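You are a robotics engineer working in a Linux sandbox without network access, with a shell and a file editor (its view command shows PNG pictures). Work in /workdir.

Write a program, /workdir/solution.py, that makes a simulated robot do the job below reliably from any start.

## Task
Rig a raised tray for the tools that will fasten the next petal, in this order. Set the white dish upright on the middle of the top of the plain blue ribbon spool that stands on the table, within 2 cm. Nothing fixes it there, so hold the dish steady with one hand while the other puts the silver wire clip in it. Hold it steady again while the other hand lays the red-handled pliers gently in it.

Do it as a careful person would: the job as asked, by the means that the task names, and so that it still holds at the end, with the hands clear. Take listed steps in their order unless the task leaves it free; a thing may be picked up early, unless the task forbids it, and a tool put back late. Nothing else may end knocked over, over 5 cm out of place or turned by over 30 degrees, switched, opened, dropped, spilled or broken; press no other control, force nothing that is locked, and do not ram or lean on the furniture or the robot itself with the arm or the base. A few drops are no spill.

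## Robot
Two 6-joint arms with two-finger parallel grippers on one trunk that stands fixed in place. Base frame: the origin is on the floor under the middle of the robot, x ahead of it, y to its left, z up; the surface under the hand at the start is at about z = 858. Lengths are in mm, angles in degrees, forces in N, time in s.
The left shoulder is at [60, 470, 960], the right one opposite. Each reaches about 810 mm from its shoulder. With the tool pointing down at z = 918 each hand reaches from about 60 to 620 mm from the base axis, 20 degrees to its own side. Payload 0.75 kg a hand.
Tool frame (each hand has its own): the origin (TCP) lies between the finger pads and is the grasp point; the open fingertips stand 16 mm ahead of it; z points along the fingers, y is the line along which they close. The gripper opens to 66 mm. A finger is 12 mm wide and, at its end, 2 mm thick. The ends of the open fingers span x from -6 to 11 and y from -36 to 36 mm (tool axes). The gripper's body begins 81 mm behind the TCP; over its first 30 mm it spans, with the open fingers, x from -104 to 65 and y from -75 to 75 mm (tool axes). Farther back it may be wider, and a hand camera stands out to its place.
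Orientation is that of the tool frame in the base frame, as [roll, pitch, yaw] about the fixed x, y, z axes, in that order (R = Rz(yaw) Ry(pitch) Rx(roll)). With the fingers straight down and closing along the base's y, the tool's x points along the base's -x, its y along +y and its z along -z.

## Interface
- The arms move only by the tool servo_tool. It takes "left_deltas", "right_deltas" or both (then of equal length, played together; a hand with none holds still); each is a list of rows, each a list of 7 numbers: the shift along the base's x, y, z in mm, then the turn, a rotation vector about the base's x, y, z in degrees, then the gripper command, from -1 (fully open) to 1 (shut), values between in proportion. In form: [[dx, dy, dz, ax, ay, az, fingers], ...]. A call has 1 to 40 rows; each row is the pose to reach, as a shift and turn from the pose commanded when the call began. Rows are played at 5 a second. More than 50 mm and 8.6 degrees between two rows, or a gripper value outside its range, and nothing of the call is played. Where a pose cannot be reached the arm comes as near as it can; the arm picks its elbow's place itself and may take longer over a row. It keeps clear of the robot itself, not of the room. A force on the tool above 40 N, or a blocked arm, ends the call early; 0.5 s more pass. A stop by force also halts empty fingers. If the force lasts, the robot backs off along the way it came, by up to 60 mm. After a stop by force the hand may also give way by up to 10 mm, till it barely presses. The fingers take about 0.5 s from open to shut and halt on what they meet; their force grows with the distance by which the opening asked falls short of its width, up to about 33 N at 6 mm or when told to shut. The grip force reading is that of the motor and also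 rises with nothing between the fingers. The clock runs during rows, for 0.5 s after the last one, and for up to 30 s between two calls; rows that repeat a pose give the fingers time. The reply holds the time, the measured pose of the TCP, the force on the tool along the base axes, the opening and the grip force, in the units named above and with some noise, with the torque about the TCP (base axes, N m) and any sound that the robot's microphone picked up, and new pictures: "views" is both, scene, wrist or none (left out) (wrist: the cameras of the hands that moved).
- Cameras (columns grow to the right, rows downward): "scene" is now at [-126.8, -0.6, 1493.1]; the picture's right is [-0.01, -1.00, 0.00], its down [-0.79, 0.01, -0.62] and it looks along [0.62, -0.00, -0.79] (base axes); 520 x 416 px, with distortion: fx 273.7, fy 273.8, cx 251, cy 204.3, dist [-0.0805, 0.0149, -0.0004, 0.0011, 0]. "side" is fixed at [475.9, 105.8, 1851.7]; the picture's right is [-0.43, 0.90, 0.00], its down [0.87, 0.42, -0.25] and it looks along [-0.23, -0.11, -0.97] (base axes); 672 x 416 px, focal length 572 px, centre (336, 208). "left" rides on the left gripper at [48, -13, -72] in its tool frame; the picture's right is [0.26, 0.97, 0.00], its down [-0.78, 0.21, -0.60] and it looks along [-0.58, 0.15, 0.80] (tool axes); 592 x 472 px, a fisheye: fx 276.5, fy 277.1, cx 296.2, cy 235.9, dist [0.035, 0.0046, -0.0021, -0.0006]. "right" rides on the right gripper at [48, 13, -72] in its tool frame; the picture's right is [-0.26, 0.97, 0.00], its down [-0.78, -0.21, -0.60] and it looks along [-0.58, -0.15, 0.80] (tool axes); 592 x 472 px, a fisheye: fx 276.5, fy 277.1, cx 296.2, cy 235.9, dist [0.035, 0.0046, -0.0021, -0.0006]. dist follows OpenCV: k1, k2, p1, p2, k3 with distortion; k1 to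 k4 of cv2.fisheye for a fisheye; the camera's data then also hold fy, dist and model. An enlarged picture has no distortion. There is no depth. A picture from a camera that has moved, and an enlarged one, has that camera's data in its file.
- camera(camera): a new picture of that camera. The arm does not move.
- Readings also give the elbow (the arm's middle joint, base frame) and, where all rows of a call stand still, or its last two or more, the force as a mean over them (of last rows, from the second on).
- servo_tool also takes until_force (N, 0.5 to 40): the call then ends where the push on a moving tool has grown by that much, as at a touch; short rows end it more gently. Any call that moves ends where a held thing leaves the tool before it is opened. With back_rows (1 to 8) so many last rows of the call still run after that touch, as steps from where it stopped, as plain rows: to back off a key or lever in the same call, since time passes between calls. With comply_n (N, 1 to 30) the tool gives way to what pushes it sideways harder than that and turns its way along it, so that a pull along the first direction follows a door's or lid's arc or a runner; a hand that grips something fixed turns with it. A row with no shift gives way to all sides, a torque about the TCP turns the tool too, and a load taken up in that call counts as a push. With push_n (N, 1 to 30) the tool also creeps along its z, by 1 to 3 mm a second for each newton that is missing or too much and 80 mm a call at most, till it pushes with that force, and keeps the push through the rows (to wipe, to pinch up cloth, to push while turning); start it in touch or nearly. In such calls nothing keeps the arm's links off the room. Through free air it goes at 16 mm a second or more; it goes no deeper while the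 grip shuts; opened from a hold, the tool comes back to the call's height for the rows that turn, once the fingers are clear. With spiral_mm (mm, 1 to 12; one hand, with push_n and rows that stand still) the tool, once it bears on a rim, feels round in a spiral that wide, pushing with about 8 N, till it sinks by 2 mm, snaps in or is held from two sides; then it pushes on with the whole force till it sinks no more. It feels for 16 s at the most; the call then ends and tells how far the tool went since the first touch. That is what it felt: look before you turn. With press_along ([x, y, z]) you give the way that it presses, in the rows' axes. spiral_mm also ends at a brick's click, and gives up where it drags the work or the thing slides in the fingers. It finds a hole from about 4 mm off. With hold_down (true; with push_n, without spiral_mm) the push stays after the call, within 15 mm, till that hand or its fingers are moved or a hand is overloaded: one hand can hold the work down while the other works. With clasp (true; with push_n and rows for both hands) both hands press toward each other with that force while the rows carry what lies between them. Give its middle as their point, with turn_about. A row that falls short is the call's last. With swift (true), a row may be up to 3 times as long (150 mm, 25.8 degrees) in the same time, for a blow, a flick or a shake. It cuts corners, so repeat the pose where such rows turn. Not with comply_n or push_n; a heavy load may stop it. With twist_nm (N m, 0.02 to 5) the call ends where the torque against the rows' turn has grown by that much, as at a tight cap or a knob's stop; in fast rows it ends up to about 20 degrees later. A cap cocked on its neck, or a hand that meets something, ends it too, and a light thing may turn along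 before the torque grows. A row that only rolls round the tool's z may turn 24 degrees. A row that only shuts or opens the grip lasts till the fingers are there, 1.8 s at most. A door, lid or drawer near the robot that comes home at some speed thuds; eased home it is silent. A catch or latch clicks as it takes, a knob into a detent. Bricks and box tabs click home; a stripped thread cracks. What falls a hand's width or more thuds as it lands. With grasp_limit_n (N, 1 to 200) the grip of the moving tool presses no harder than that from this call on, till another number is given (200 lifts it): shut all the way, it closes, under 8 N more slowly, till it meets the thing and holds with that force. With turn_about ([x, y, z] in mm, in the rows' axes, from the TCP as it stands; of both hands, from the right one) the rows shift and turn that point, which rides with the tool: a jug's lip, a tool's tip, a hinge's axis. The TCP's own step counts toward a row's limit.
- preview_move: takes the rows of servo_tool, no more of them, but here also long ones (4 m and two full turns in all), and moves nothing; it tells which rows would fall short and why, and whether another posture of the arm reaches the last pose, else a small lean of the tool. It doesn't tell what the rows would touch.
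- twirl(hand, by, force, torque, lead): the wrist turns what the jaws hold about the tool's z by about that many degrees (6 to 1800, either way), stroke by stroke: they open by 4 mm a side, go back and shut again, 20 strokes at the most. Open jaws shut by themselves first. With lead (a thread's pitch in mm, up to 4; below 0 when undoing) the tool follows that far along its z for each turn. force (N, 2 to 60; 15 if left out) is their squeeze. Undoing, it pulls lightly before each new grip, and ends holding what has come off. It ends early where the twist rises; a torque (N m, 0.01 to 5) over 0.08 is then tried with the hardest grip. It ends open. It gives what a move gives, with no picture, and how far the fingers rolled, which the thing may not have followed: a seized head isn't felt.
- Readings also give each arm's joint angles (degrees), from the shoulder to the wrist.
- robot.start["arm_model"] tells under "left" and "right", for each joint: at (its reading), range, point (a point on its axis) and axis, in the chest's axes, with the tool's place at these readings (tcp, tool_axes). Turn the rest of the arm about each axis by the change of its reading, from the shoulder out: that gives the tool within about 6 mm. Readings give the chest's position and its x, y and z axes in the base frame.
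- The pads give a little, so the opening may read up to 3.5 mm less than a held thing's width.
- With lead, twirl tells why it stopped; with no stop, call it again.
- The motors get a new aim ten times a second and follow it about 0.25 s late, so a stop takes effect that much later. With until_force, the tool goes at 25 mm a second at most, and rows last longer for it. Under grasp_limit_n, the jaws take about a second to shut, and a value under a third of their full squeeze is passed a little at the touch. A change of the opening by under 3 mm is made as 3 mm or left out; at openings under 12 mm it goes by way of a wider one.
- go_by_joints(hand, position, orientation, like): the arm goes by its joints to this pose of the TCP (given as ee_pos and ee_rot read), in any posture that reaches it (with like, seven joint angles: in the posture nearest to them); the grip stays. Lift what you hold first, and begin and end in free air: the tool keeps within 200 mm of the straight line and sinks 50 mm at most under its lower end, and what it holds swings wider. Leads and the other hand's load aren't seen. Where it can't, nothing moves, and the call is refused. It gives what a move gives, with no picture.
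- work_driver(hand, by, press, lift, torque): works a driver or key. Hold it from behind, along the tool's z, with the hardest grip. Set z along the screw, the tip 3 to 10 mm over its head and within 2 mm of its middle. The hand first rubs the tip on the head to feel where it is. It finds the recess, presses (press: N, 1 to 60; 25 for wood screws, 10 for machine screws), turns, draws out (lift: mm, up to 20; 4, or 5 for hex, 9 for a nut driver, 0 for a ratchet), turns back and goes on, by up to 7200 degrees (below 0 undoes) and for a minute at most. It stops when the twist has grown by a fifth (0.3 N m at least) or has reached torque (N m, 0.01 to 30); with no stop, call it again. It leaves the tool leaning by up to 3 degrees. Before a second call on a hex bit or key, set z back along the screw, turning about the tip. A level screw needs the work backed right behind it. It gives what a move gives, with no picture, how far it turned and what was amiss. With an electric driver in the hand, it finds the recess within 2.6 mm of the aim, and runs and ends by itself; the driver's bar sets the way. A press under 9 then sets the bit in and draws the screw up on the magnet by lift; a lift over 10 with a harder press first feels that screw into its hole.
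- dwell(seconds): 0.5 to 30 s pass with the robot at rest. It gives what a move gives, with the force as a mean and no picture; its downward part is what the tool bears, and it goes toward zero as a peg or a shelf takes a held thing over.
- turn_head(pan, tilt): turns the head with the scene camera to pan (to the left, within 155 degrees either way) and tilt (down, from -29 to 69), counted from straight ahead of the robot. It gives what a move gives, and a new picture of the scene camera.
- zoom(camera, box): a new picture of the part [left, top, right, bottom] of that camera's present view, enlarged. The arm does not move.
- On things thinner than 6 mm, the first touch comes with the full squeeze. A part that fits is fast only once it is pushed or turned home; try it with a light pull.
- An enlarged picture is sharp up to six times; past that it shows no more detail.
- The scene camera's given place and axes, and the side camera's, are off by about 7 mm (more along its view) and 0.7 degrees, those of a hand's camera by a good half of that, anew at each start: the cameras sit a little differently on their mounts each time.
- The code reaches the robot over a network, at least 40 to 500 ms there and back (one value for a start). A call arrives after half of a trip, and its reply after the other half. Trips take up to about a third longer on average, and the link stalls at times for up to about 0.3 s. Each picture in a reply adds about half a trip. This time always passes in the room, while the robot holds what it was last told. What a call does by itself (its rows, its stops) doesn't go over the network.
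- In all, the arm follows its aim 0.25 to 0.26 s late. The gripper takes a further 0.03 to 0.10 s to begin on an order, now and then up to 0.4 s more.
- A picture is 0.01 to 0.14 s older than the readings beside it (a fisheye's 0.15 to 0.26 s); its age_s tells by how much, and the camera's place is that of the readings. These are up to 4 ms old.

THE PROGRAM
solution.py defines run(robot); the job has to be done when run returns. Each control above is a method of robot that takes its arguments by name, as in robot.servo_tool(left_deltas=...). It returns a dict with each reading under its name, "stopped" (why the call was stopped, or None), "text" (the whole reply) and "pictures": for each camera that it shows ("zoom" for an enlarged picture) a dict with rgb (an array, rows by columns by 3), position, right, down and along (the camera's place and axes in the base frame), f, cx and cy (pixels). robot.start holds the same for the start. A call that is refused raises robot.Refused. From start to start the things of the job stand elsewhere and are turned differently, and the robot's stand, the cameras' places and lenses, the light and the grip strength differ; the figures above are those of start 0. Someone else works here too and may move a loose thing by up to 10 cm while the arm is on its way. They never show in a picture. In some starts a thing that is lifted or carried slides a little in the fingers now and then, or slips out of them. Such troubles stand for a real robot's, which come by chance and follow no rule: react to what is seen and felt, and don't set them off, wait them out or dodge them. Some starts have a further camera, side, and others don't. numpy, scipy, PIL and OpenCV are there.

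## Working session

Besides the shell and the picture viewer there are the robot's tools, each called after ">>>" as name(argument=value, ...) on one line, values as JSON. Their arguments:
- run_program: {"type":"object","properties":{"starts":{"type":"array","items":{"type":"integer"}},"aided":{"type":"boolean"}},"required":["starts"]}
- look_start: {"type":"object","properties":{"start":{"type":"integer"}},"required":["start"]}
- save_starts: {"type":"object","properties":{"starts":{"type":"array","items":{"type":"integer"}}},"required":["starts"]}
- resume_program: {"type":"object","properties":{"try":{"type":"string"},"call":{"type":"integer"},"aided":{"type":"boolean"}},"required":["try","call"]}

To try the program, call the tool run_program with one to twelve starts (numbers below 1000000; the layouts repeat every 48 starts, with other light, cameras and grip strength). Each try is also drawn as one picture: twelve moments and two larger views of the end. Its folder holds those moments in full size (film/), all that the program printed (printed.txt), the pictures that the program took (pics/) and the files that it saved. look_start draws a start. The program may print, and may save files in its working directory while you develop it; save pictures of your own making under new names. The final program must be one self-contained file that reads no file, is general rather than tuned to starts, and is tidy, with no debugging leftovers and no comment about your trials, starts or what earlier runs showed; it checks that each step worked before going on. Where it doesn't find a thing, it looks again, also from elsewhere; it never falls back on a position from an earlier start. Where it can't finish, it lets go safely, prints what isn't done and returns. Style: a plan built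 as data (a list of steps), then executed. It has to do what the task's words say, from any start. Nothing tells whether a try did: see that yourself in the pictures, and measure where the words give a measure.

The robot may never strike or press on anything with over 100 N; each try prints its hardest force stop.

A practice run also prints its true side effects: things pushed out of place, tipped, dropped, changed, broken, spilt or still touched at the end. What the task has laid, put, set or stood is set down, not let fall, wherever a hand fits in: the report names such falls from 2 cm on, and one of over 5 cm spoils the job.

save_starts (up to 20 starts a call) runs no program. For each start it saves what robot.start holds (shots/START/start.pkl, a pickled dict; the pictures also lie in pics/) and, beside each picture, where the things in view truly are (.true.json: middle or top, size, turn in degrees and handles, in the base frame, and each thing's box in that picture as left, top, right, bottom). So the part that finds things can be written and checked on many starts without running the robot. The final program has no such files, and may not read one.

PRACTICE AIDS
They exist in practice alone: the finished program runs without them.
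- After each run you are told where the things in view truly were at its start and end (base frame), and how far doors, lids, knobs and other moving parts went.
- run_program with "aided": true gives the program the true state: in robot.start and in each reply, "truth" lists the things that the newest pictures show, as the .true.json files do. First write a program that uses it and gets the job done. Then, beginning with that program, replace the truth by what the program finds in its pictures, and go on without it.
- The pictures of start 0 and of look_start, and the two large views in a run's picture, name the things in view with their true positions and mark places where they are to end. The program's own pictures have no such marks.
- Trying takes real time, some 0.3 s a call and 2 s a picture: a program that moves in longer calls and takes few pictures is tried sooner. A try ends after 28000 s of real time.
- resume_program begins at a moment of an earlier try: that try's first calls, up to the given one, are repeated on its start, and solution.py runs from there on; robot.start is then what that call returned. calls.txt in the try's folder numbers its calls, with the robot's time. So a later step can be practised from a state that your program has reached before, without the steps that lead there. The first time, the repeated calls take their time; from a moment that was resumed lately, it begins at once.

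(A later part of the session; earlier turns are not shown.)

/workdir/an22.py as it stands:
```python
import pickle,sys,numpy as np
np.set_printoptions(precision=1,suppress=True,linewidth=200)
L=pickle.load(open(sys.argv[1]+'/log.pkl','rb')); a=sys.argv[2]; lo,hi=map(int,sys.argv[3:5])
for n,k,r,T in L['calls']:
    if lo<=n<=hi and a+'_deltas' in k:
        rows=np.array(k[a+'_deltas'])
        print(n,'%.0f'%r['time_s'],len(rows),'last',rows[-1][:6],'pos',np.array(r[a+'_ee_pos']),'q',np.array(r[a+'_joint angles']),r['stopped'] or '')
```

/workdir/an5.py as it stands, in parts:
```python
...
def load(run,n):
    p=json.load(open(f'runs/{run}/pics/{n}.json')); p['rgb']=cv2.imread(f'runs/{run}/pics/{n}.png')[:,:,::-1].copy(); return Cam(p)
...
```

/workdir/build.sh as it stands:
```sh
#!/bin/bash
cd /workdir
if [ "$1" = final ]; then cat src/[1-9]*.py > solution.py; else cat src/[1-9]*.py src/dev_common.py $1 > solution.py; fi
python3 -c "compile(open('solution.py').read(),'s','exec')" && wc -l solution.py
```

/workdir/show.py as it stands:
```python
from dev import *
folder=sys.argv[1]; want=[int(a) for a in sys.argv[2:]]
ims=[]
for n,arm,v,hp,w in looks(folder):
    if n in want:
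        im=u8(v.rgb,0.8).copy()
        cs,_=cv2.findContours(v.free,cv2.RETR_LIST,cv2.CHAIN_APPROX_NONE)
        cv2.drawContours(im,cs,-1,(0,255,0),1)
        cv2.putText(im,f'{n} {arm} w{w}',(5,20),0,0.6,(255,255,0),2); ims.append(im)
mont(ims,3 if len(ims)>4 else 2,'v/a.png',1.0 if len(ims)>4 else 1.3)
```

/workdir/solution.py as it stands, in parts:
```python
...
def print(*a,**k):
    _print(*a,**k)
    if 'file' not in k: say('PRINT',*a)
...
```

>>> run_program(starts=[78,80,81,83,84,86,87,89,90,92,95], aided=true)

```text
start 78: the program ran to its end; ended at 393 s after 160 calls; force stops 0; side effects: none; picture: runs/021_start78/film.png
truly, at the start (base frame, mm): sprinkle dish middle [411.0, -230.0, 875.0], turned 101.0 degrees; spare plain ribbon spool middle [464.0, -70.0, 892.0], turned -108.0 degrees; wire clip middle [304.0, 6.0, 863.0], turned 65.0 degrees; needle nose pliers middle [474.0, 269.0, 864.0], turned 58.0 degrees; wire clip jaw middle [312.0, 6.0, 863.0], turned to -0.0 degrees (shut 0.0, open 30.0); pliers handle middle [504.0, 240.0, 864.0], turned to -0.0 degrees (shut 0.0, open 17.0); left mouse button middle [697.0, 305.0, 884.0], slid to -0.0 (shut 0.0, open 1.0); scroll wheel middle [691.0, 318.0, 881.0], turned to 0.0 degrees (shut 0.0, open 360.0)
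truly, at the end (base frame, mm): sprinkle dish middle [465.0, -70.0, 943.0], turned 97.0 degrees; spare plain ribbon spool middle [464.0, -70.0, 892.0], turned -108.0 degrees; wire clip middle [463.0, -70.0, 938.0], turned 107.0 degrees; needle nose pliers middle [453.0, -53.0, 959.0], turned -23.0 degrees; pliers handle middle [430.0, -87.0, 964.0], turned to -0.0 degrees (shut 0.0, open 17.0); blue tub lid middle [650.0, 575.0, 916.0], turned -82.0 degrees; wire clip jaw middle [469.0, -64.0, 938.0], turned to -0.0 degrees (shut 0.0, open 30.0)
truly, parts that move: wire clip jaw turns from 0 (shut) to 30 (open) degrees: -0 at the start, -0 to -0 on the way, -0 at the end; pliers handle turns from 0 (shut) to 17 (open) degrees: -0 at the start, -0 to -0 on the way, -0 at the end; left mouse button slides from 0 (shut) to 1 (open) mm: -0 at the start, -0 to -0 on the way, -0 at the end; scroll wheel turns from 0 (shut) to 360 (open) degrees: 0 at the start, 0 to 0 on the way, 0 at the end; right mouse button slides from 0 (shut) to 1 (open) mm: -0 at the start, -0 to -0 on the way, -0 at the end
Done: the dish stands on the spool with the clip and the pliers in it.

start 80: the program ran to its end; ended at 433 s after 169 calls; force stops 0; side effects: none; picture: runs/021_start80/film.png
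truly, at the start (base frame, mm): sprinkle dish middle [409.0, -140.0, 875.0], turned 117.0 degrees; spare plain ribbon spool middle [412.0, 80.0, 892.0], turned -142.0 degrees; wire clip middle [311.0, 122.0, 863.0], turned 112.0 degrees; needle nose pliers middle [283.0, 229.0, 864.0], turned 46.0 degrees; pliers handle middle [306.0, 195.0, 864.0], turned to -0.0 degrees (shut 0.0, open 17.0); wire clip jaw middle [317.0, 128.0, 863.0], turned to -0.0 degrees (shut 0.0, open 30.0); left mouse button middle [647.0, 355.0, 884.0], slid to -0.0 (shut 0.0, open 1.0); scroll wheel middle [641.0, 368.0, 881.0], turned to 0.0 degrees (shut 0.0, open 360.0); right mouse button middle [644.0, 383.0, 884.0], slid to -0.0 (shut 0.0, open 1.0); computer mouse middle [674.0, 372.0, 878.0], turned -84.0 degrees; wooden dowel middle [715.0, 420.0, 876.0], turned 155.0 degrees
truly, at the end (base frame, mm): sprinkle dish middle [415.0, 78.0, 943.0], turned 107.0 degrees; spare plain ribbon spool middle [412.0, 80.0, 892.0], turned -142.0 degrees; wire clip middle [408.0, 79.0, 938.0], turned 71.0 degrees; needle nose pliers middle [406.0, 98.0, 958.0], turned -41.0 degrees; pliers handle middle [374.0, 73.0, 964.0], turned to -0.0 degrees (shut 0.0, open 17.0); blue tub lid middle [600.0, 625.0, 916.0], turned -82.0 degrees; wire clip jaw middle [417.0, 80.0, 938.0], turned to -0.0 degrees (shut 0.0, open 30.0); snowflake sprinkles tub middle [600.0, 625.0, 888.0], turned -82.0 degrees; right mouse button middle [644.0, 383.0, 884.0], slid to -0.0 (shut 0.0, open 1.0); left mouse button middle [647.0, 355.0, 884.0], slid to -0.0 (shut 0.0, open 1.0)
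truly, parts that move: pliers handle turns from 0 (shut) to 17 (open) degrees: -0 at the start, -0 to -0 on the way, -0 at the end; wire clip jaw turns from 0 (shut) to 30 (open) degrees: -0 at the start, -0 to -0 on the way, -0 at the end; left mouse button slides from 0 (shut) to 1 (open) mm: -0 at the start, -0 to -0 on the way, -0 at the end; scroll wheel turns from 0 (shut) to 360 (open) degrees: 0 at the start, 0 to 0 on the way, 0 at the end; right mouse button slides from 0 (shut) to 1 (open) mm: -0 at the start, -0 to -0 on the way, -0 at the end
Trouble: the dish is not where it was.
Done: the dish stands on the spool with the clip and the pliers in it.

start 81: the program ran to its end; ended at 363 s after 155 calls; force stops 0; side effects: none; picture: runs/021_start81/film.png
truly, at the start (base frame, mm): sprinkle dish middle [333.0, -170.0, 875.0], turned 125.0 degrees; spare plain ribbon spool middle [410.0, 10.0, 892.0], turned 161.0 degrees; wire clip middle [320.0, 204.0, 863.0], turned -101.0 degrees; needle nose pliers middle [469.0, 186.0, 864.0], turned -80.0 degrees; wire clip jaw middle [311.0, 202.0, 863.0], turned to -0.0 degrees (shut 0.0, open 30.0); pliers handle middle [428.0, 188.0, 864.0], turned to -0.0 degrees (shut 0.0, open 17.0)
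truly, at the end (base frame, mm): sprinkle dish middle [398.0, 10.0, 943.0], turned 136.0 degrees; spare plain ribbon spool middle [410.0, 10.0, 892.0], turned 161.0 degrees; wire clip middle [400.0, 13.0, 938.0], turned -72.0 degrees; needle nose pliers middle [396.0, 31.0, 958.0], turned -59.0 degrees; pliers handle middle [357.0, 17.0, 964.0], turned to -0.0 degrees (shut 0.0, open 17.0); wire clip jaw middle [394.0, 8.0, 938.0], turned to -0.0 degrees (shut 0.0, open 30.0)
truly, parts that move: wire clip jaw turns from 0 (shut) to 30 (open) degrees: -0 at the start, -0 to -0 on the way, -0 at the end; pliers handle turns from 0 (shut) to 17 (open) degrees: -0 at the start, -0 to -0 on the way, -0 at the end; left mouse button slides from 0 (shut) to 1 (open) mm: -0 at the start, -0 to -0 on the way, -0 at the end; scroll wheel turns from 0 (shut) to 360 (open) degrees: 0 at the start, 0 to 0 on the way, 0 at the end; right mouse button slides from 0 (shut) to 1 (open) mm: -0 at the start, -0 to -0 on the way, -0 at the end
Done: the dish stands on the spool with the clip and the pliers in it.

start 83: the program ran to its end; ended at 482 s after 184 calls; force stops 0; side effects: none; picture: runs/021_start83/film.png
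truly, at the start (base frame, mm): sprinkle dish middle [308.0, -281.0, 875.0], turned -143.0 degrees; spare plain ribbon spool middle [333.0, -1.0, 892.0], turned -176.0 degrees; wire clip middle [392.0, 113.0, 863.0], turned 17.0 degrees; needle nose pliers middle [346.0, 273.0, 864.0], turned -116.0 degrees; wire clip jaw middle [397.0, 107.0, 863.0], turned to -0.0 degrees (shut 0.0, open 30.0); pliers handle middle [314.0, 298.0, 864.0], turned to -0.0 degrees (shut 0.0, open 17.0)
truly, at the end (base frame, mm): sprinkle dish middle [335.0, -1.0, 943.0], turned -136.0 degrees; spare plain ribbon spool middle [333.0, -1.0, 892.0], turned -176.0 degrees; wire clip middle [332.0, 2.0, 938.0], turned 48.0 degrees; needle nose pliers middle [335.0, 22.0, 958.0], turned -70.0 degrees; pliers handle middle [295.0, 15.0, 964.0], turned to -0.0 degrees (shut 0.0, open 17.0); blue tub lid middle [600.0, 625.0, 916.0], turned -82.0 degrees; scroll wheel middle [641.0, 368.0, 881.0], turned to 0.0 degrees (shut 0.0, open 360.0); right mouse button middle [644.0, 383.0, 884.0], slid to -0.0 (shut 0.0, open 1.0); left mouse button middle [647.0, 355.0, 884.0], slid to -0.0 (shut 0.0, open 1.0); red hat mesh square middle [630.0, -594.0, 885.0], its own corners [[497.0, -555.0, 921.0], [501.0, -636.0, 936.0], [763.0, -628.0, 939.0], [759.0, -541.0, 922.0]], 54% lying open; snowflake sprinkles tub middle [600.0, 625.0, 888.0], turned -82.0 degrees
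truly, parts that move: wire clip jaw turns from 0 (shut) to 30 (open) degrees: -0 at the start, -0 to -0 on the way, -0 at the end; pliers handle turns from 0 (shut) to 17 (open) degrees: -0 at the start, -0 to -0 on the way, -0 at the end; right mouse button slides from 0 (shut) to 1 (open) mm: -0 at the start, -0 to -0 on the way, -0 at the end; left mouse button slides from 0 (shut) to 1 (open) mm: -0 at the start, -0 to -0 on the way, -0 at the end; scroll wheel turns from 0 (shut) to 360 (open) degrees: 0 at the start, 0 to 0 on the way, 0 at the end
Trouble: the right arm was stopped in row 7 (right hand): the held thing left the tool; the commanded pose is now the measured one.
Done: the dish stands on the spool with the clip and the pliers in it.

start 84: the program ran to its end; ended at 494 s after 221 calls; force stops 0; side effects: none; picture: runs/021_start84/film.png
truly, at the start (base frame, mm): sprinkle dish middle [285.0, -108.0, 875.0], turned -68.0 degrees; spare plain ribbon spool middle [311.0, 40.0, 892.0], turned -14.0 degrees; wire clip middle [279.0, 188.0, 863.0], turned 114.0 degrees; needle nose pliers middle [434.0, 235.0, 864.0], turned -74.0 degrees; pliers handle middle [393.0, 232.0, 864.0], turned to -0.0 degrees (shut 0.0, open 17.0); wire clip jaw middle [285.0, 195.0, 863.0], turned to -0.0 degrees (shut 0.0, open 30.0); left mouse button middle [647.0, 405.0, 884.0], slid to -0.0 (shut 0.0, open 1.0); scroll wheel middle [641.0, 419.0, 881.0], turned to 0.0 degrees (shut 0.0, open 360.0); right mouse button middle [644.0, 433.0, 884.0], slid to -0.0 (shut 0.0, open 1.0); computer mouse middle [674.0, 422.0, 878.0], turned -84.0 degrees; wooden dowel middle [715.0, 470.0, 876.0], turned 155.0 degrees
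truly, at the end (base frame, mm): sprinkle dish middle [314.0, 41.0, 943.0], turned -63.0 degrees; spare plain ribbon spool middle [311.0, 40.0, 892.0], turned -14.0 degrees; wire clip middle [312.0, 45.0, 938.0], turned 45.0 degrees; needle nose pliers middle [314.0, 63.0, 958.0], turned -66.0 degrees; pliers handle middle [274.0, 54.0, 964.0], turned to -0.0 degrees (shut 0.0, open 17.0); wire clip jaw middle [320.0, 42.0, 938.0], turned to -0.0 degrees (shut 0.0, open 30.0); right mouse button middle [644.0, 433.0, 884.0], slid to -0.0 (shut 0.0, open 1.0); left mouse button middle [647.0, 405.0, 884.0], slid to -0.0 (shut 0.0, open 1.0); red hat mesh square middle [630.0, -544.0, 885.0], its own corners [[497.0, -505.0, 921.0], [501.0, -586.0, 936.0], [763.0, -578.0, 939.0], [759.0, -491.0, 922.0]], 54% lying open; blue tub lid middle [600.0, 675.0, 916.0], turned -82.0 degrees
truly, parts that move: pliers handle turns from 0 (shut) to 17 (open) degrees: -0 at the start, -0 to -0 on the way, -0 at the end; wire clip jaw turns from 0 (shut) to 30 (open) degrees: -0 at the start, -0 to 4.8 on the way, -0 at the end; left mouse button slides from 0 (shut) to 1 (open) mm: -0 at the start, -0 to -0 on the way, -0 at the end; scroll wheel turns from 0 (shut) to 360 (open) degrees: 0 at the start, 0 to 0 on the way, 0 at the end; right mouse button slides from 0 (shut) to 1 (open) mm: -0 at the start, -0 to -0 on the way, -0 at the end
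Trouble: something has moved the pliers.
Trouble: the left arm was stopped in row 9 (left hand): the held thing left the tool; the commanded pose is now the measured one.
Done: the dish stands on the spool with the clip and the pliers in it.

start 86: the program ran to its end; ended at 385 s after 161 calls; force stops 0; side effects: none; picture: runs/021_start86/film.png
truly, at the start (base frame, mm): sprinkle dish middle [371.0, -114.0, 875.0], turned -66.0 degrees; spare plain ribbon spool middle [416.0, 62.0, 892.0], turned 31.0 degrees; wire clip middle [244.0, 85.0, 863.0], turned 77.0 degrees; needle nose pliers middle [396.0, 290.0, 864.0], turned 101.0 degrees; wire clip jaw middle [253.0, 86.0, 863.0], turned to -0.0 degrees (shut 0.0, open 30.0); pliers handle middle [437.0, 289.0, 864.0], turned to -0.0 degrees (shut 0.0, open 17.0)
truly, at the end (base frame, mm): sprinkle dish middle [407.0, 60.0, 943.0], turned -88.0 degrees; spare plain ribbon spool middle [415.0, 62.0, 892.0], turned 31.0 degrees; wire clip middle [404.0, 59.0, 938.0], turned 59.0 degrees; needle nose pliers middle [426.0, 44.0, 958.0], turned 167.0 degrees; pliers handle middle [442.0, 81.0, 964.0], turned to -0.0 degrees (shut 0.0, open 17.0); wire clip jaw middle [413.0, 58.0, 938.0], turned to -0.0 degrees (shut 0.0, open 30.0); scroll wheel middle [641.0, 419.0, 881.0], turned to 0.0 degrees (shut 0.0, open 360.0); right mouse button middle [644.0, 433.0, 884.0], slid to -0.0 (shut 0.0, open 1.0); left mouse button middle [647.0, 405.0, 884.0], slid to -0.0 (shut 0.0, open 1.0); red hat mesh square middle [630.0, -544.0, 885.0], its own corners [[497.0, -505.0, 921.0], [501.0, -586.0, 936.0], [763.0, -578.0, 939.0], [759.0, -491.0, 922.0]], 54% lying open
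truly, parts that move: wire clip jaw turns from 0 (shut) to 30 (open) degrees: -0 at the start, -0 to -0 on the way, -0 at the end; pliers handle turns from 0 (shut) to 17 (open) degrees: -0 at the start, -0 to -0 on the way, -0 at the end; scroll wheel turns from 0 (shut) to 360 (open) degrees: 0 at the start, 0 to 0 on the way, 0 at the end; right mouse button slides from 0 (shut) to 1 (open) mm: -0 at the start, -0 to -0 on the way, -0 at the end; left mouse button slides from 0 (shut) to 1 (open) mm: -0 at the start, -0 to -0 on the way, -0 at the end
Done: the dish stands on the spool with the clip and the pliers in it.

start 87: the program ran to its end; ended at 417 s after 172 calls; force stops 0; side effects: none; picture: runs/021_start87/film.png
truly, at the start (base frame, mm): sprinkle dish middle [414.0, -128.0, 875.0], turned 18.0 degrees; spare plain ribbon spool middle [409.0, 19.0, 892.0], turned 163.0 degrees; wire clip middle [273.0, 50.0, 863.0], turned 51.0 degrees; needle nose pliers middle [389.0, 292.0, 864.0], turned -152.0 degrees; wire clip jaw middle [282.0, 48.0, 863.0], turned to -0.0 degrees (shut 0.0, open 30.0); pliers handle middle [378.0, 331.0, 864.0], turned to -0.0 degrees (shut 0.0, open 17.0)
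truly, at the end (base frame, mm): sprinkle dish middle [404.0, 14.0, 943.0], turned 30.0 degrees; spare plain ribbon spool middle [409.0, 19.0, 892.0], turned 163.0 degrees; wire clip middle [400.0, 14.0, 938.0], turned 42.0 degrees; needle nose pliers middle [424.0, 17.0, 959.0], turned -177.0 degrees; pliers handle middle [429.0, 57.0, 966.0], turned to -0.0 degrees (shut 0.0, open 17.0); red hat mesh square middle [630.0, -544.0, 885.0], its own corners [[497.0, -505.0, 921.0], [501.0, -586.0, 936.0], [763.0, -578.0, 939.0], [759.0, -491.0, 922.0]], 54% lying open; right mouse button middle [644.0, 433.0, 884.0], slid to -0.0 (shut 0.0, open 1.0); left mouse button middle [647.0, 405.0, 884.0], slid to -0.0 (shut 0.0, open 1.0)
truly, parts that move: wire clip jaw turns from 0 (shut) to 30 (open) degrees: -0 at the start, -0 to -0 on the way, -0 at the end; pliers handle turns from 0 (shut) to 17 (open) degrees: -0 at the start, -0 to -0 on the way, -0 at the end; right mouse button slides from 0 (shut) to 1 (open) mm: -0 at the start, -0 to -0 on the way, -0 at the end; left mouse button slides from 0 (shut) to 1 (open) mm: -0 at the start, -0 to -0 on the way, -0 at the end; scroll wheel turns from 0 (shut) to 360 (open) degrees: 0 at the start, 0 to 0 on the way, 0 at the end
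Trouble: something has moved the pliers.
Done: the dish stands on the spool with the clip and the pliers in it.

start 89: the program ran to its end; ended at 360 s after 154 calls; force stops 0; side effects: none; picture: runs/021_start89/film.png
truly, at the start (base frame, mm): sprinkle dish middle [444.0, -215.0, 875.0], turned 40.0 degrees; spare plain ribbon spool middle [477.0, 20.0, 892.0], turned 44.0 degrees; wire clip middle [322.0, 101.0, 863.0], turned -51.0 degrees; needle nose pliers middle [379.0, 232.0, 864.0], turned -48.0 degrees; pliers handle middle [343.0, 212.0, 864.0], turned to -0.0 degrees (shut 0.0, open 17.0); wire clip jaw middle [318.0, 93.0, 863.0], turned to -0.0 degrees (shut 0.0, open 30.0)
truly, at the end (base frame, mm): sprinkle dish middle [476.0, 23.0, 943.0], turned 32.0 degrees; spare plain ribbon spool middle [477.0, 20.0, 892.0], turned 44.0 degrees; wire clip middle [477.0, 21.0, 938.0], turned -50.0 degrees; needle nose pliers middle [471.0, 43.0, 959.0], turned -47.0 degrees
truly, parts that move: pliers handle turns from 0 (shut) to 17 (open) degrees: -0 at the start, -0 to 1.8 on the way, -0 at the end; wire clip jaw turns from 0 (shut) to 30 (open) degrees: -0 at the start, -0 to -0 on the way, -0 at the end; left mouse button slides from 0 (shut) to 1 (open) mm: -0 at the start, -0 to -0 on the way, -0 at the end; right mouse button slides from 0 (shut) to 1 (open) mm: -0 at the start, -0 to -0 on the way, -0 at the end; scroll wheel turns from 0 (shut) to 360 (open) degrees: 0 at the start, 0 to 0 on the way, 0 at the end
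Done: the dish stands on the spool with the clip and the pliers in it.

start 90: the program ran to its end; ended at 391 s after 172 calls; force stops 0; side effects: none; picture: runs/021_start90/film.png
truly, at the start (base frame, mm): sprinkle dish middle [330.0, -223.0, 875.0], turned -92.0 degrees; spare plain ribbon spool middle [410.0, 12.0, 892.0], turned -53.0 degrees; wire clip middle [455.0, 164.0, 863.0], turned 8.0 degrees; needle nose pliers middle [376.0, 350.0, 864.0], turned -59.0 degrees; wire clip jaw middle [460.0, 157.0, 863.0], turned to -0.0 degrees (shut 0.0, open 30.0); pliers handle middle [337.0, 337.0, 864.0], turned to -0.0 degrees (shut 0.0, open 17.0)
truly, at the end (base frame, mm): sprinkle dish middle [403.0, 13.0, 943.0], turned -79.0 degrees; spare plain ribbon spool middle [410.0, 12.0, 892.0], turned -53.0 degrees; wire clip middle [400.0, 17.0, 938.0], turned -25.0 degrees; needle nose pliers middle [421.0, -1.0, 959.0], turned 179.0 degrees; right mouse button middle [644.0, 433.0, 884.0], slid to -0.0 (shut 0.0, open 1.0); red hat mesh square middle [630.0, -544.0, 885.0], its own corners [[497.0, -505.0, 921.0], [501.0, -586.0, 936.0], [763.0, -578.0, 939.0], [759.0, -491.0, 922.0]], 54% lying open; left mouse button middle [647.0, 405.0, 884.0], slid to -0.0 (shut 0.0, open 1.0); pliers handle middle [429.0, 39.0, 963.0], turned to -0.0 degrees (shut 0.0, open 17.0); blue tub lid middle [600.0, 675.0, 916.0], turned -82.0 degrees
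truly, parts that move: wire clip jaw turns from 0 (shut) to 30 (open) degrees: -0 at the start, -0 to -0 on the way, -0 at the end; pliers handle turns from 0 (shut) to 17 (open) degrees: -0 at the start, -0 to -0 on the way, -0 at the end; right mouse button slides from 0 (shut) to 1 (open) mm: -0 at the start, -0 to -0 on the way, -0 at the end; left mouse button slides from 0 (shut) to 1 (open) mm: -0 at the start, -0 to -0 on the way, -0 at the end; scroll wheel turns from 0 (shut) to 360 (open) degrees: 0 at the start, 0 to 0 on the way, 0 at the end
Trouble: something has moved the pliers.
Done: the dish stands on the spool with the clip and the pliers in it.

start 92: the program ran to its end; ended at 419 s after 149 calls; force stops 0; side effects: none; picture: runs/021_start92/film.png
truly, at the start (base frame, mm): sprinkle dish middle [397.0, -295.0, 875.0], turned 85.0 degrees; spare plain ribbon spool middle [341.0, -93.0, 892.0], turned -57.0 degrees; wire clip middle [343.0, 50.0, 863.0], turned -93.0 degrees; needle nose pliers middle [387.0, 249.0, 864.0], turned -63.0 degrees; pliers handle middle [347.0, 238.0, 864.0], turned to -0.0 degrees (shut 0.0, open 17.0); wire clip jaw middle [335.0, 47.0, 863.0], turned to -0.0 degrees (shut 0.0, open 30.0); left mouse button middle [647.0, 305.0, 884.0], slid to -0.0 (shut 0.0, open 1.0); scroll wheel middle [641.0, 318.0, 881.0], turned to 0.0 degrees (shut 0.0, open 360.0); right mouse button middle [644.0, 333.0, 884.0], slid to -0.0 (shut 0.0, open 1.0); computer mouse middle [674.0, 322.0, 878.0], turned -84.0 degrees
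truly, at the end (base frame, mm): sprinkle dish middle [338.0, -99.0, 943.0], turned 88.0 degrees; spare plain ribbon spool middle [341.0, -93.0, 892.0], turned -57.0 degrees; wire clip middle [343.0, -97.0, 938.0], turned -70.0 degrees; needle nose pliers middle [329.0, -81.0, 959.0], turned -36.0 degrees; pliers handle middle [299.0, -109.0, 964.0], turned to -0.0 degrees (shut 0.0, open 17.0); wire clip jaw middle [337.0, -103.0, 938.0], turned to -0.0 degrees (shut 0.0, open 30.0); blue tub lid middle [600.0, 575.0, 916.0], turned -82.0 degrees; snowflake sprinkles tub middle [600.0, 575.0, 888.0], turned -82.0 degrees; right mouse button middle [644.0, 333.0, 884.0], slid to -0.0 (shut 0.0, open 1.0); left mouse button middle [647.0, 305.0, 884.0], slid to -0.0 (shut 0.0, open 1.0)
truly, parts that move: pliers handle turns from 0 (shut) to 17 (open) degrees: -0 at the start, -0 to -0 on the way, -0 at the end; wire clip jaw turns from 0 (shut) to 30 (open) degrees: -0 at the start, -0 to 2 on the way, -0 at the end; left mouse button slides from 0 (shut) to 1 (open) mm: -0 at the start, -0 to -0 on the way, -0 at the end; scroll wheel turns from 0 (shut) to 360 (open) degrees: 0 at the start, 0 to 0 on the way, 0 at the end; right mouse button slides from 0 (shut) to 1 (open) mm: -0 at the start, -0 to -0 on the way, -0 at the end
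Done: the dish stands on the spool with the clip and the pliers in it.

start 95: the program ran to its end; ended at 482 s after 168 calls; force stops 0; side effects: none; picture: runs/021_start95/film.png
truly, at the start (base frame, mm): sprinkle dish middle [423.0, -141.0, 875.0], turned 91.0 degrees; spare plain ribbon spool middle [406.0, -14.0, 892.0], turned -91.0 degrees; wire clip middle [250.0, 47.0, 863.0], turned -142.0 degrees; needle nose pliers middle [433.0, 144.0, 864.0], turned -121.0 degrees; pliers handle middle [403.0, 172.0, 864.0], turned to -0.0 degrees (shut 0.0, open 17.0); wire clip jaw middle [242.0, 51.0, 863.0], turned to -0.0 degrees (shut 0.0, open 30.0); left mouse button middle [647.0, 355.0, 884.0], slid to -0.0 (shut 0.0, open 1.0); scroll wheel middle [641.0, 369.0, 881.0], turned to 0.0 degrees (shut 0.0, open 360.0); right mouse button middle [644.0, 383.0, 884.0], slid to -0.0 (shut 0.0, open 1.0)
truly, at the end (base frame, mm): sprinkle dish middle [404.0, -15.0, 943.0], turned 100.0 degrees; spare plain ribbon spool middle [406.0, -14.0, 892.0], turned -91.0 degrees; wire clip middle [398.0, -15.0, 938.0], turned 148.0 degrees; needle nose pliers middle [401.0, 7.0, 958.0], turned -55.0 degrees; blue tub lid middle [600.0, 625.0, 916.0], turned -82.0 degrees; snowflake sprinkles tub middle [600.0, 625.0, 888.0], turned -82.0 degrees; right mouse button middle [644.0, 383.0, 884.0], slid to -0.0 (shut 0.0, open 1.0); scroll wheel middle [641.0, 369.0, 881.0], turned to 0.0 degrees (shut 0.0, open 360.0); left mouse button middle [647.0, 355.0, 884.0], slid to -0.0 (shut 0.0, open 1.0); pliers handle middle [363.0, -9.0, 964.0], turned to -0.0 degrees (shut 0.0, open 17.0)
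truly, parts that move: pliers handle turns from 0 (shut) to 17 (open) degrees: -0 at the start, -0 to -0 on the way, -0 at the end; wire clip jaw turns from 0 (shut) to 30 (open) degrees: -0 at the start, -0 to 2.6 on the way, -0 at the end; left mouse button slides from 0 (shut) to 1 (open) mm: -0 at the start, -0 to -0 on the way, -0 at the end; scroll wheel turns from 0 (shut) to 360 (open) degrees: 0 at the start, 0 to 0 on the way, 0 at the end; right mouse button slides from 0 (shut) to 1 (open) mm: -0 at the start, -0 to -0 on the way, -0 at the end
Trouble: something has moved the clip.
Done: the dish stands on the spool with the clip and the pliers in it.
```

```bash
cd /workdir && python3 rep.py 021 | cut -c1-260 | grep -v "PRINT Done"; for s in 83 84; do grep -B14 -A2 STOPPED runs/021_start$s/dev.txt | grep -v "outline\|match" | cut -c1-170; echo; done; python3 an22.py runs/020_start37 left 124 126
python3 - <<'EOF'
import pickle,numpy as np
L=pickle.load(open('/workdir/runs/020_start37/log.pkl','rb'))
for n,k,r,T in L['calls']:
    if n==126: rows=k['left_deltas']; print(np.round(rows,1)); print({a:b for a,b in r.items() if 'left' in a or 'heard' in a})
open('/workdir/solution.py','w').write(f'''
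import numpy as np
ROWS={rows!r}
def run(robot):
    last=np.zeros(7)
    for row in ROWS+ROWS[-1:]*4:
        row=np.array(row); d=row-last; d[6]=1; last=row
        r=robot.servo_tool(left_deltas=[d.tolist()],views='wrist')
        t=[(x['centre'],x['yaw'],x['tilt']) for x in r.get('truth',[]) if x['name']=='needle nose pliers']
        print(r['time_s'],r['left_ee_pos'],r['left_grip_width'],r['left_gripper_force'],t,(r['stopped'] or '')[:60])
''')
EOF
```

```text
021_start78 390 s [6: off 169.0 true 169] take_dish w2.9 [49: off 1.6 true 1] take_tool clip w9.3 w2.9 [103: off 2.0 true 2] take_tool pliers w14.1 w2.4 [158: off 0.7 true 1] 
021_start80 430 s [6: off 219.8 true 220] take_dish follow_dish:None@21 
   21 PRINT Trouble: the dish is not where it was.
   follow_dish:None@27 [27: off 155.7 true 154] take_dish w1.9 [57: off 1.6 true 0] take_tool clip w8.4 w2.4 [112: off 1.5 true 3] take_tool pliers w13.9 w3.4 [167: off 2.3 true 4] 
021_start81 361 s [6: off 196.6 true 196] take_dish w3.2 [50: off 4.7 true 4] take_tool clip w9.2 w3.6 [103: off 10.0 true 9] take_tool pliers w11.2 w2.8 [153: off 12.3 true 12] 
021_start83 477 s [6: off 280.9 true 281] take_dish w2.5 follow_spool_under:None@34 follow_spool_under:None@43 follow_spool_under:None@52 
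   54 STOPPED stopped in row 7 (right hand): the held thing left the tool; the commanded pose is now the measured on
   
   54 PRINT Trouble: the right arm was stopped in row 7 (right hand): the held thing left the tool; the commanded po
   [61: off 13.4 true 13] centre_dish w2.5 [80: off 2.8 true 4] take_tool clip w9.8 w3.0 [133: off 4.4 true 5] take_tool pliers w11.2 w3.2 [182: off 1.0 true 2] 
021_start84 493 s [6: off 150.4 true 150] take_dish w3.4 follow_spool_under:None@34 follow_spool_under:None@43 [68: off 3.2 true 2] take_tool clip w9.2 w4.6 [119: off 1.7 true 2] take_tool pliers 
   134 PRINT Trouble: something has moved the pliers.
   [143: off 1.7 true 2] take_tool pliers w11.5 
   161 STOPPED stopped in row 9 (left hand): the held thing left the tool; the commanded pose is now the measured one
   
   161 PRINT Trouble: the left arm was stopped in row 9 (left hand): the held thing left the tool; the commanded pose
   [168: off 1.7 true 2] take_tool pliers w13.2 w3.1 [219: off 2.2 true 3] 
021_start86 383 s [6: off 182.1 true 182] take_dish w3.2 [49: off 4.5 true 3] take_tool clip w10.1 w4.0 [105: off 6.1 true 5] take_tool pliers w15.5 w5.0 [159: off 9.1 true 8] 
021_start87 415 s [6: off 146.7 true 147] take_dish w1.8 [50: off 3.3 true 3] take_tool clip w9.2 w2.2 [104: off 3.1 true 2] take_tool pliers 
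   113 PRINT Trouble: something has moved the pliers.
   [119: off 3.1 true 2] take_tool pliers w16.2 w2.8 follow_dish:None@152 [170: off 7.6 true 7] 
021_start89 358 s [6: off 237.5 true 237] take_dish w2.9 [50: off 4.3 true 3] take_tool clip w9.6 w2.9 [101: off 4.4 true 4] take_tool pliers w12.2 w2.3 [152: off 3.5 true 3] 
021_start90 390 s [6: off 248.6 true 248] take_dish w2.5 [51: off 1.9 true 1] take_tool clip w9.3 w3.8 [99: off 2.1 true 1] take_tool pliers 
   108 PRINT Trouble: something has moved the pliers.
   [114: off 2.2 true 1] take_tool pliers w15.8 w3.4 [170: off 7.6 true 7] 
021_start92 414 s [6: off 208.2 true 210] take_dish w3.6 [49: off 4.1 true 4] take_tool clip w9.8 w4.0 [96: off 6.9 true 6] take_tool pliers w13.6 w3.2 [147: off 7.4 true 7] 
021_start95 478 s [6: off 127.1 true 128] take_dish w2.7 [48: off 0.8 true 0] take_tool clip 
   57 PRINT Trouble: something has moved the clip.
   [63: off 0.8 true 0] take_tool clip w9.5 w4.6 [117: off 2.1 true 3] take_tool pliers w11.6 w3.5 [166: off 2.7 true 2] 
 50   134     move right by 140/2 to [355.8 -42.7 990.6] err [-0.1  0.4 -0.3] 0.4 ease 41 slack 68 w 2.0
 51   135       TRUE dish (337.0, 1.0, 955.0) -136.0 3
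 51   135     move right by 5/0 to [355.8 -42.7 985.6] err [ 0.4  0.1 -0.2] 0.3 ease 43 slack 70 w 2.0
 52   135     look right <[356.2 -42.6 985.4] y-162 t159.0> w 2.0
 52   135     follow_dish = <[334.4   8.9 935.2] y0 t4.3> 
 52   135     inhand [288.0, 0.0, 0.0] centre [ -6.5  -2.7 -17.1] tilt [ 3.8 -0.8]
 52   135     follow_spool_under = None 
 53   138       TRUE dish (338.0, 0.0, 973.0) -136.0 3
 53   138     move right by 20/0 to [ 356.2  -42.6 1005.4] err [ 0.9 -0.1 -1.2] 0.6 ease 36 slack 61 w 2.0
 54   141 STOPPED stopped in row 7 (right hand): the held thing left the tool; the commanded pose is now the measured one [[0.7, 0.2, 0.2], [0.7, 0.6, -1.2]]
 54   141       TRUE dish (336.0, -14.0, 943.0) -135.0 0
 54   141 PRINT Trouble: the right arm was stopped in row 7 (right hand): the held thing left the tool; the commanded pose is now the measured one.

151   340     move left by 27/2 to [428.7 302.3 903.1] err [-1.1 -0.2 -2.1] 0.4 ease 42 slack 238 w 34.0
152   340     look left <[427.6 302.1 901. ] y-53 t159.3> w 34.0
152   340     fit_pliers = (<[459.6 268.6 862.2] y-21 t0.0>, 0.94) 
152   340     sight <[459.6 268.6 864.5] y-21 t0.0> shift [ 5.2 -2.8 -7.5] miss [  0.8   1.8 -30.1  -0.1  -0.4   0. ] True
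153   343     move left by 19/0 to [429.  303.5 884.1] err [-0.4  0.7  0.6] 0.4 ease 38 slack 246 w 34.0
158   354     feel left lim 28.0 drift [0.9 0.2] 0.0/6 5.8/8 10.6/7 15.2/7 17.7/9 17.8/8
158   354     -> True
159   354     look left <[429.5 304.4 873.1] y-52 t158.8> w 34.0
159   354     fit_pliers = (<[460.3 270.4 870. ] y-21 t0.0>, 0.93) 
159   354     sight <[460.3 270.4 864.5] y-21 t0.0> shift [ 5.2 -2.8 -6.9] miss [-0.2  0.9  5.5  0.1  0.1 -0.4] True
160   358       TRUE pliers (433.0, 293.0, 864.0) -32.0 0
160   358     shut left 11.5 moved [-1.4 -1.5 -0.3] force [-3.0, -2.8, 5.4]
161   360 STOPPED stopped in row 9 (left hand): the held thing left the tool; the commanded pose is now the measured one [[-1.6, 0.0, -1.0], [1.2, -0.9, 0.2]]
161   360       TRUE pliers (430.0, 301.0, 864.0) -38.0 0
161   360 PRINT Trouble: the left arm was stopped in row 9 (left hand): the held thing left the tool; the commanded pose is now the measured one.

125 348 11 last [0. 0. 0. 0. 0. 0.] pos [336.9 260.9 874.5] q [ 27.3  23.    0.  100.4  17.3  81.9  28.5] 
126 351 9 last [ 5.8 -5.2 46.7 -1.8 -2.3  0.3] pos [338.2 260.5 905.5] q [27.3 20.   0.  98.3 17.  86.4 29.8] stopped in row 8 (left hand): the held thing left the tool; the commanded pose is now the measured one
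[[ 2.2 -3.3 13.4 -1.4 -1.6  0.3  1. ]
 [ 6.3 -5.5 19.4 -1.8 -2.3  0.3  1. ]
 [ 6.2 -5.4 24.6 -1.8 -2.3  0.3  1. ]
 [ 6.1 -5.4 30.7 -1.8 -2.3  0.3  1. ]
 [ 6.  -5.3 36.8 -1.8 -2.3  0.3  1. ]
 [ 5.9 -5.2 42.  -1.8 -2.3  0.3  1. ]
 [ 5.8 -5.2 45.5 -1.8 -2.3  0.3  1. ]
 [ 5.8 -5.2 46.7 -1.8 -2.3  0.3  1. ]
 [ 5.8 -5.2 46.7 -1.8 -2.3  0.3  1. ]]
{'left_ee_pos': [338.2, 260.5, 905.5], 'left_ee_rot': [-179.0, -29.5, -173.0], 'left_ft_force': [1.1, -0.8, 0.7], 'left_ft_torque': [-0.01, 0.23, 0.03], 'left_grip_width': 0.0, 'left_gripper_force': 20.4, 'left_joint angles': [27.3, 20.0, 0.0, 98.3, 17.0, 86.4, 29.8], 'left_elbow': [201.1, 397.0, 1222.0], "left joints allow a turn about the tool's z of": [200.0, -140.0], 'stopped in row 8 (left hand)': 'the held thing left the tool; the commanded pose is now the measured one'}
```

>>> resume_program(try="020_start37", call=125, aided=true)

```text
start 37: the program ran to its end; ended at 366 s after 13 calls; force stops 0; side effects: none; picture: runs/022_start37/film.png
truly, at the start (base frame, mm): sprinkle dish middle [380.0, -277.0, 875.0], turned -124.0 degrees; spare plain ribbon spool middle [339.0, -42.0, 892.0], turned 50.0 degrees; wire clip middle [260.0, 55.0, 863.0], turned -14.0 degrees; needle nose pliers middle [305.0, 241.0, 864.0], turned 145.0 degrees; wire clip jaw middle [261.0, 46.0, 863.0], turned to -0.0 degrees (shut 0.0, open 30.0); pliers handle middle [335.0, 269.0, 864.0], turned to -0.0 degrees (shut 0.0, open 17.0)
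truly, at the end (base frame, mm): sprinkle dish middle [345.0, -41.0, 943.0], turned -121.0 degrees; spare plain ribbon spool middle [339.0, -42.0, 892.0], turned 50.0 degrees; wire clip middle [350.0, -38.0, 938.0], turned -35.0 degrees; needle nose pliers middle [307.0, 233.0, 864.0], turned 143.0 degrees; pliers handle middle [339.0, 259.0, 864.0], turned to -0.0 degrees (shut 0.0, open 17.0); wire clip jaw middle [348.0, -47.0, 938.0], turned to -0.0 degrees (shut 0.0, open 30.0); left mouse button middle [647.0, 355.0, 884.0], slid to -0.0 (shut 0.0, open 1.0); right mouse button middle [644.0, 383.0, 884.0], slid to -0.0 (shut 0.0, open 1.0); computer mouse middle [674.0, 372.0, 878.0], turned -84.0 degrees; wooden dowel middle [715.0, 420.0, 876.0], turned 155.0 degrees; snowflake sprinkles tub middle [600.0, 625.0, 888.0], turned -82.0 degrees; blue tub lid middle [600.0, 625.0, 916.0], turned -82.0 degrees; red hat mesh square middle [630.0, -594.0, 885.0], its own corners [[497.0, -555.0, 921.0], [501.0, -636.0, 936.0], [763.0, -628.0, 939.0], [759.0, -541.0, 922.0]], 54% lying open
truly, parts that move: wire clip jaw turns from 0 (shut) to 30 (open) degrees: -0 at the start, -0 to -0 on the way, -0 at the end; pliers handle turns from 0 (shut) to 17 (open) degrees: -0 at the start, -0 to -0 on the way, -0 at the end; right mouse button slides from 0 (shut) to 1 (open) mm: -0 at the start, -0 to -0 on the way, -0 at the end; scroll wheel turns from 0 (shut) to 360 (open) degrees: 0 at the start, 0 to 0 on the way, 0 at the end; left mouse button slides from 0 (shut) to 1 (open) mm: -0 at the start, -0 to -0 on the way, -0 at the end
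349.3 [336.3, 261.0, 874.6] 15.9 25.1 [([304.0, 235.0, 865.0], 142.0, 0)] 
350.6 [337.4, 260.6, 878.3] 15.9 25.4 [([305.0, 235.0, 868.0], 142.0, 0)] 
351.9 [337.4, 260.6, 883.4] 15.9 25.1 [([305.0, 234.0, 873.0], 142.0, 0)] 
353.4 [337.6, 260.1, 890.5] 17.1 0.1 [([307.0, 233.0, 865.0], 143.0, 1)] 
354.8 [338.2, 260.5, 891.5] 0.0 19.3 [([307.0, 233.0, 864.0], 143.0, 0)] stopped in row 1 (left hand): the held thing left the tool; 
356.1 [336.7, 261.2, 892.3] 0.0 19.7 [([307.0, 233.0, 864.0], 143.0, 0)] 
357.4 [335.6, 261.6, 893.0] 0.0 18.7 [([307.0, 233.0, 864.0], 143.0, 0)] 
358.7 [335.6, 261.7, 893.8] 0.0 19.6 [([307.0, 233.0, 864.0], 143.0, 0)] 
360.1 [336.3, 261.3, 894.6] 0.0 19.2 [([307.0, 233.0, 864.0], 143.0, 0)] 
361.4 [336.6, 261.1, 895.0] 0.0 19.8 [([307.0, 233.0, 864.0], 143.0, 0)] 
362.7 [336.9, 261.0, 895.3] 0.0 18.7 [([307.0, 233.0, 864.0], 143.0, 0)] 
363.9 [337.1, 260.9, 895.6] 0.0 19.2 [([307.0, 233.0, 864.0], 143.0, 0)] 
365.2 [337.3, 260.8, 895.8] 0.0 19.2 [([307.0, 233.0, 864.0], 143.0, 0)]
```

```bash
cd /workdir && ./build.sh && awk '$1>=20 && $1<=54' runs/021_start83/dev.txt | grep -v "match" | cut -c1-170; python3 show.py runs/021_start83 29 31 34 43
```

```text
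1881 solution.py
 20    54     move right by 175/30 to [ 329.8 -338.8  951.4] err [-0.4 -1.1 -1. ] 0.9 ease 95 slack 263 w 30.0
 21    54     look right <[ 329.4 -339.9  950.4] y-162 t155.8> w 30.0
 21    54       outline (<[ 300.9 -273.9  858.1] y0 t4.1>, 0.70)
 21    54       outline (<[ 300.2 -275.6  859.8] y0 t2.9>, 1.00)
 21    54     follow_dish = <[ 300.2 -275.6  859.8] y0 t2.9> 
 21    54     correct right seen-true [0.  0.  1.8] tilt 2.9 now [-5.5  8.4  5.9] [ 2.9  0.5 -4.3]
 22    58     move right by 31/2 to [ 323.  -337.7  919.3] err [-0.5 -0.6  0.3] 0.2 ease 88 slack 273 w 30.0
 23    58     look right <[ 322.6 -338.3  919.7] y-162 t155.9> w 30.0
 23    58       outline (<[ 299.3 -274.9  858.5] y0 t0.3>, 0.96)
 23    58       outline (<[ 299.2 -274.7  858.4] y0 t0.4>, 0.99)
 23    58     follow_dish = <[ 299.2 -274.7  858.4] y0 t0.4> 
 23    58     correct right seen-true [0.  0.  0.4] tilt 0.4 now [-5.6  8.8  5.9] [ 2.5  0.5 -4.3]
 24    61     move right by 11/0 to [ 320.7 -333.   910.2] err [ 0.5 -0.6  0.5] 0.4 ease 84 slack 276 w 30.0
 25    64     move right by 25/0 to [ 317.7 -323.7  888.3] err [-0.6 -0.9  0.5] 0.2 ease 75 slack 287 w 30.0
 27    68       TRUE dish (305.0, -283.0, 877.0) -139.0 4
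 27    68     shut right 2.5 moved [0.1 0.8 0.5] force [-0.9, 0.0, 0.3]
 28    71       TRUE dish (306.0, -282.0, 903.0) -139.0 4
 28    71     move right by 26/0 to [ 317.  -323.6  915.1] err [ 1.  -0.3  0.1] 0.4 ease 84 slack 277 w 2.5
 29    71     look right <[ 318.  -323.9  915.2] y-162 t156.3> w 2.5
 29    71       outline (<[ 299.5 -276.1  886.9] y-0 t1.9>, 0.46)
 29    71       outline (<[ 298.  -275.4  887. ] y-0 t3.8>, 0.72)
 29    71     follow_dish = <[ 298.  -275.4  887. ] y-0 t3.8> 
 29    71     inhand [288.0, 0.0, 0.0] centre [ 1.2 -3.5  2.3] tilt [2.8 2.4]
 29    71 > set_dish
 30    76       TRUE dish (320.0, -140.0, 897.0) -137.0 2
 30    76     move right by 143/2 to [ 336.4 -181.8  915. ] err [-0.8 -1.1 -1.3] 0.7 ease 80 slack 200 w 2.0
 31    78       TRUE dish (321.0, -136.0, 969.0) -136.0 3
 31    78     move right by 69/1 to [ 336.4 -181.8  983. ] err [2.  2.9 1.2] 0.3 ease 101 slack 170 w 2.0
 32    82       TRUE dish (337.0, -1.0, 967.0) -136.0 3
 32    82     move right by 140/2 to [354.8 -39.8 982.8] err [-0.2 -1.4 -1.1] 0.4 ease 42 slack 71 w 2.0
 33    84       TRUE dish (336.0, 1.0, 964.0) -136.0 3
 33    84     move right by 4/0 to [354.8 -39.8 977.8] err [-0.4  0.5  1.3] 0.2 ease 43 slack 71 w 2.0
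 34    84     look right <[354.4 -39.3 979.1] y-162 t158.2> w 2.0
 34    84       outline (<[335.6   4.2 952.1] y0 t4.1>, 0.59)
 34    84       outline (<[331.3   9.6 944.1] y0 t1.2>, 0.76)
 34    84     follow_dish = <[331.3   9.6 944.1] y0 t1.2> 
 34    84     inhand [288.0, 0.0, 0.0] centre [-1.2 -3.6 -2.8] tilt [1.9 2.8]
 34    84       outline (<[332.1   7.  856.5] y0 t1.2>, 0.42)
 34    84       outline (<[330.    8.5 855.3] y0 t0.6>, 0.34)
 34    84       outline (<[330.    8.7 856.1] y0 t0.9>, 0.34)
 34    84     follow_spool_under = None 
 35    87       TRUE dish (336.0, 2.0, 972.0) -136.0 3
 35    87     move right by 10/0 to [354.4 -39.3 988.6] err [-0.5  1.  -2.2] 0.1 ease 40 slack 67 w 2.0
 36    94       TRUE dish (300.0, -278.0, 973.0) -137.0 5
 36    94     move right by 288/4 to [ 317.  -323.6  987.8] err [-1.6  0.9  2.2] 0.8 ease 92 slack 242 w 2.0
 37    96       TRUE dish (303.0, -279.0, 895.0) -137.0 4
 37    96     move right by 75/1 to [ 317.  -323.6  915.1] err [-1.5  0.1 -1.8] 0.2 ease 84 slack 279 w 2.0
 38    96       TRUE dish (302.0, -279.0, 894.0) -137.0 4
 38    96       outline (<[333.8   7.1 857.4] y0 t0.3>, 1.00)
 38    96       outline (<[296.    7.3 903.8] y-0 t7.0>, 0.48)
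 38    96     find_bare_spool = <[333.8   7.1 857.4] y0 t0.3> 
 39   101       TRUE dish (321.0, -141.0, 895.0) -137.0 2
 39   101     move right by 142/2 to [ 335.7 -182.7  913.7] err [ 0.9 -1.8  0.2] 0.8 ease 79 slack 201 w 2.0
 40   104       TRUE dish (322.0, -138.0, 972.0) -136.0 2
 40   104     move right by 74/1 to [ 335.7 -182.7  988.1] err [2.8 1.8 1.8] 0.2 ease 100 slack 169 w 2.0
 41   108       TRUE dish (337.0, -1.0, 968.0) -136.0 2
 41   108     move right by 140/2 to [355.8 -41.9 988.5] err [-0.6 -0.5 -2.7] 0.2 ease 42 slack 72 w 2.0
 42   110       TRUE dish (336.0, -2.0, 964.0) -136.0 2
 42   110     move right by 2/0 to [355.8 -41.9 983.5] err [-1.  -0.8 -1.6] 0.7 ease 44 slack 72 w 2.0
 43   110     look right <[354.7 -42.7 981.9] y-162 t159.1> w 2.0
 43   110       outline (<[332.1   6.7 943.9] y0 t0.4>, 0.77)
 43   110       outline (<[332.1   6.9 943.7] y0 t0.3>, 0.77)
 43   110     follow_dish = <[332.1   6.7 943.9] y0 t0.4> 
 43   110     inhand [288.0, 0.0, 0.0] centre [-2.2 -3.3 -4.9] tilt [2.2 2.8]
 43   110       outline (<[332.5   6.9 856.7] y0 t1.4>, 0.46)
 43   110       outline (<[330.2   8.6 856.7] y0 t0.9>, 0.36)
 43   110     follow_spool_under = None 
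 44   112       TRUE dish (338.0, 0.0, 974.0) -136.0 2
 44   112     move right by 9/0 to [354.7 -42.7 991.2] err [1.2 2.1 0.1] 0.5 ease 41 slack 67 w 2.0
 45   119       TRUE dish (300.0, -277.0, 971.0) -137.0 5
 45   119     move right by 286/4 to [ 317.  -323.6  990. ] err [-2.3 -0.7  0.9] 0.9 ease 92 slack 242 w 2.0
 46   122       TRUE dish (304.0, -277.0, 892.0) -138.0 4
 46   122     move right by 76/1 to [ 317.  -323.6  915.1] err [ 0.4 -0.2 -0.7] 0.5 ease 84 slack 276 w 2.0
 47   122       outline (<[333.8   7.1 857.4] y0 t0.3>, 1.00)
 47   122       outline (<[303.   -0.8 892.3] y0 t8.0>, 0.31)
 47   122     find_bare_spool = <[333.8   7.1 857.4] y0 t0.3> 
 48   127       TRUE dish (321.0, -138.0, 883.0) -137.0 2
 48   127     move right by 142/2 to [ 336.6 -183.2  914.8] err [-0.1 -1.2 -0.9] 0.6 ease 80 slack 201 w 2.0
 49   130       TRUE dish (320.0, -135.0, 962.0) -137.0 2
 49   130     move right by 76/1 to [ 336.6 -183.2  990.2] err [0.7 2.  1.4] 0.5 ease 98 slack 169 w 2.0
 50   134       TRUE dish (336.0, 1.0, 960.0) -136.0 3
 50   134     move right by 140/2 to [355.8 -42.7 990.6] err [-0.1  0.4 -0.3] 0.4 ease 41 slack 68 w 2.0
 51   135       TRUE dish (337.0, 1.0, 955.0) -136.0 3
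 51   135     move right by 5/0 to [355.8 -42.7 985.6] err [ 0.4  0.1 -0.2] 0.3 ease 43 slack 70 w 2.0
 52   135     look right <[356.2 -42.6 985.4] y-162 t159.0> w 2.0
 52   135       outline (<[330.1  13.2 941. ] y0 t5.0>, 0.44)
 52   135       outline (<[334.4   8.9 935.2] y0 t4.3>, 0.88)
 52   135     follow_dish = <[334.4   8.9 935.2] y0 t4.3> 
 52   135     inhand [288.0, 0.0, 0.0] centre [ -6.5  -2.7 -17.1] tilt [ 3.8 -0.8]
 52   135       outline (<[332.6   6.8 858.8] y0 t1.4>, 0.45)
 52   135       outline (<[330.4   8.6 855.6] y0 t0.6>, 0.35)
 52   135       outline (<[330.7   8.6 853.6] y0 t0.4>, 0.37)
 52   135     follow_spool_under = None 
 53   138       TRUE dish (338.0, 0.0, 973.0) -136.0 3
 53   138     move right by 20/0 to [ 356.2  -42.6 1005.4] err [ 0.9 -0.1 -1.2] 0.6 ease 36 slack 61 w 2.0
 54   141 STOPPED stopped in row 7 (right hand): the held thing left the tool; the commanded pose is now the measured one [[0.7, 0.2, 0.2], [0.7, 0.6, -1.2]]
 54   141       TRUE dish (336.0, -14.0, 943.0) -135.0 0
 54   141 PRINT Trouble: the right arm was stopped in row 7 (right hand): the held thing left the tool; the commanded pose is now the measured one.
 54   141 > let_go_safely
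```

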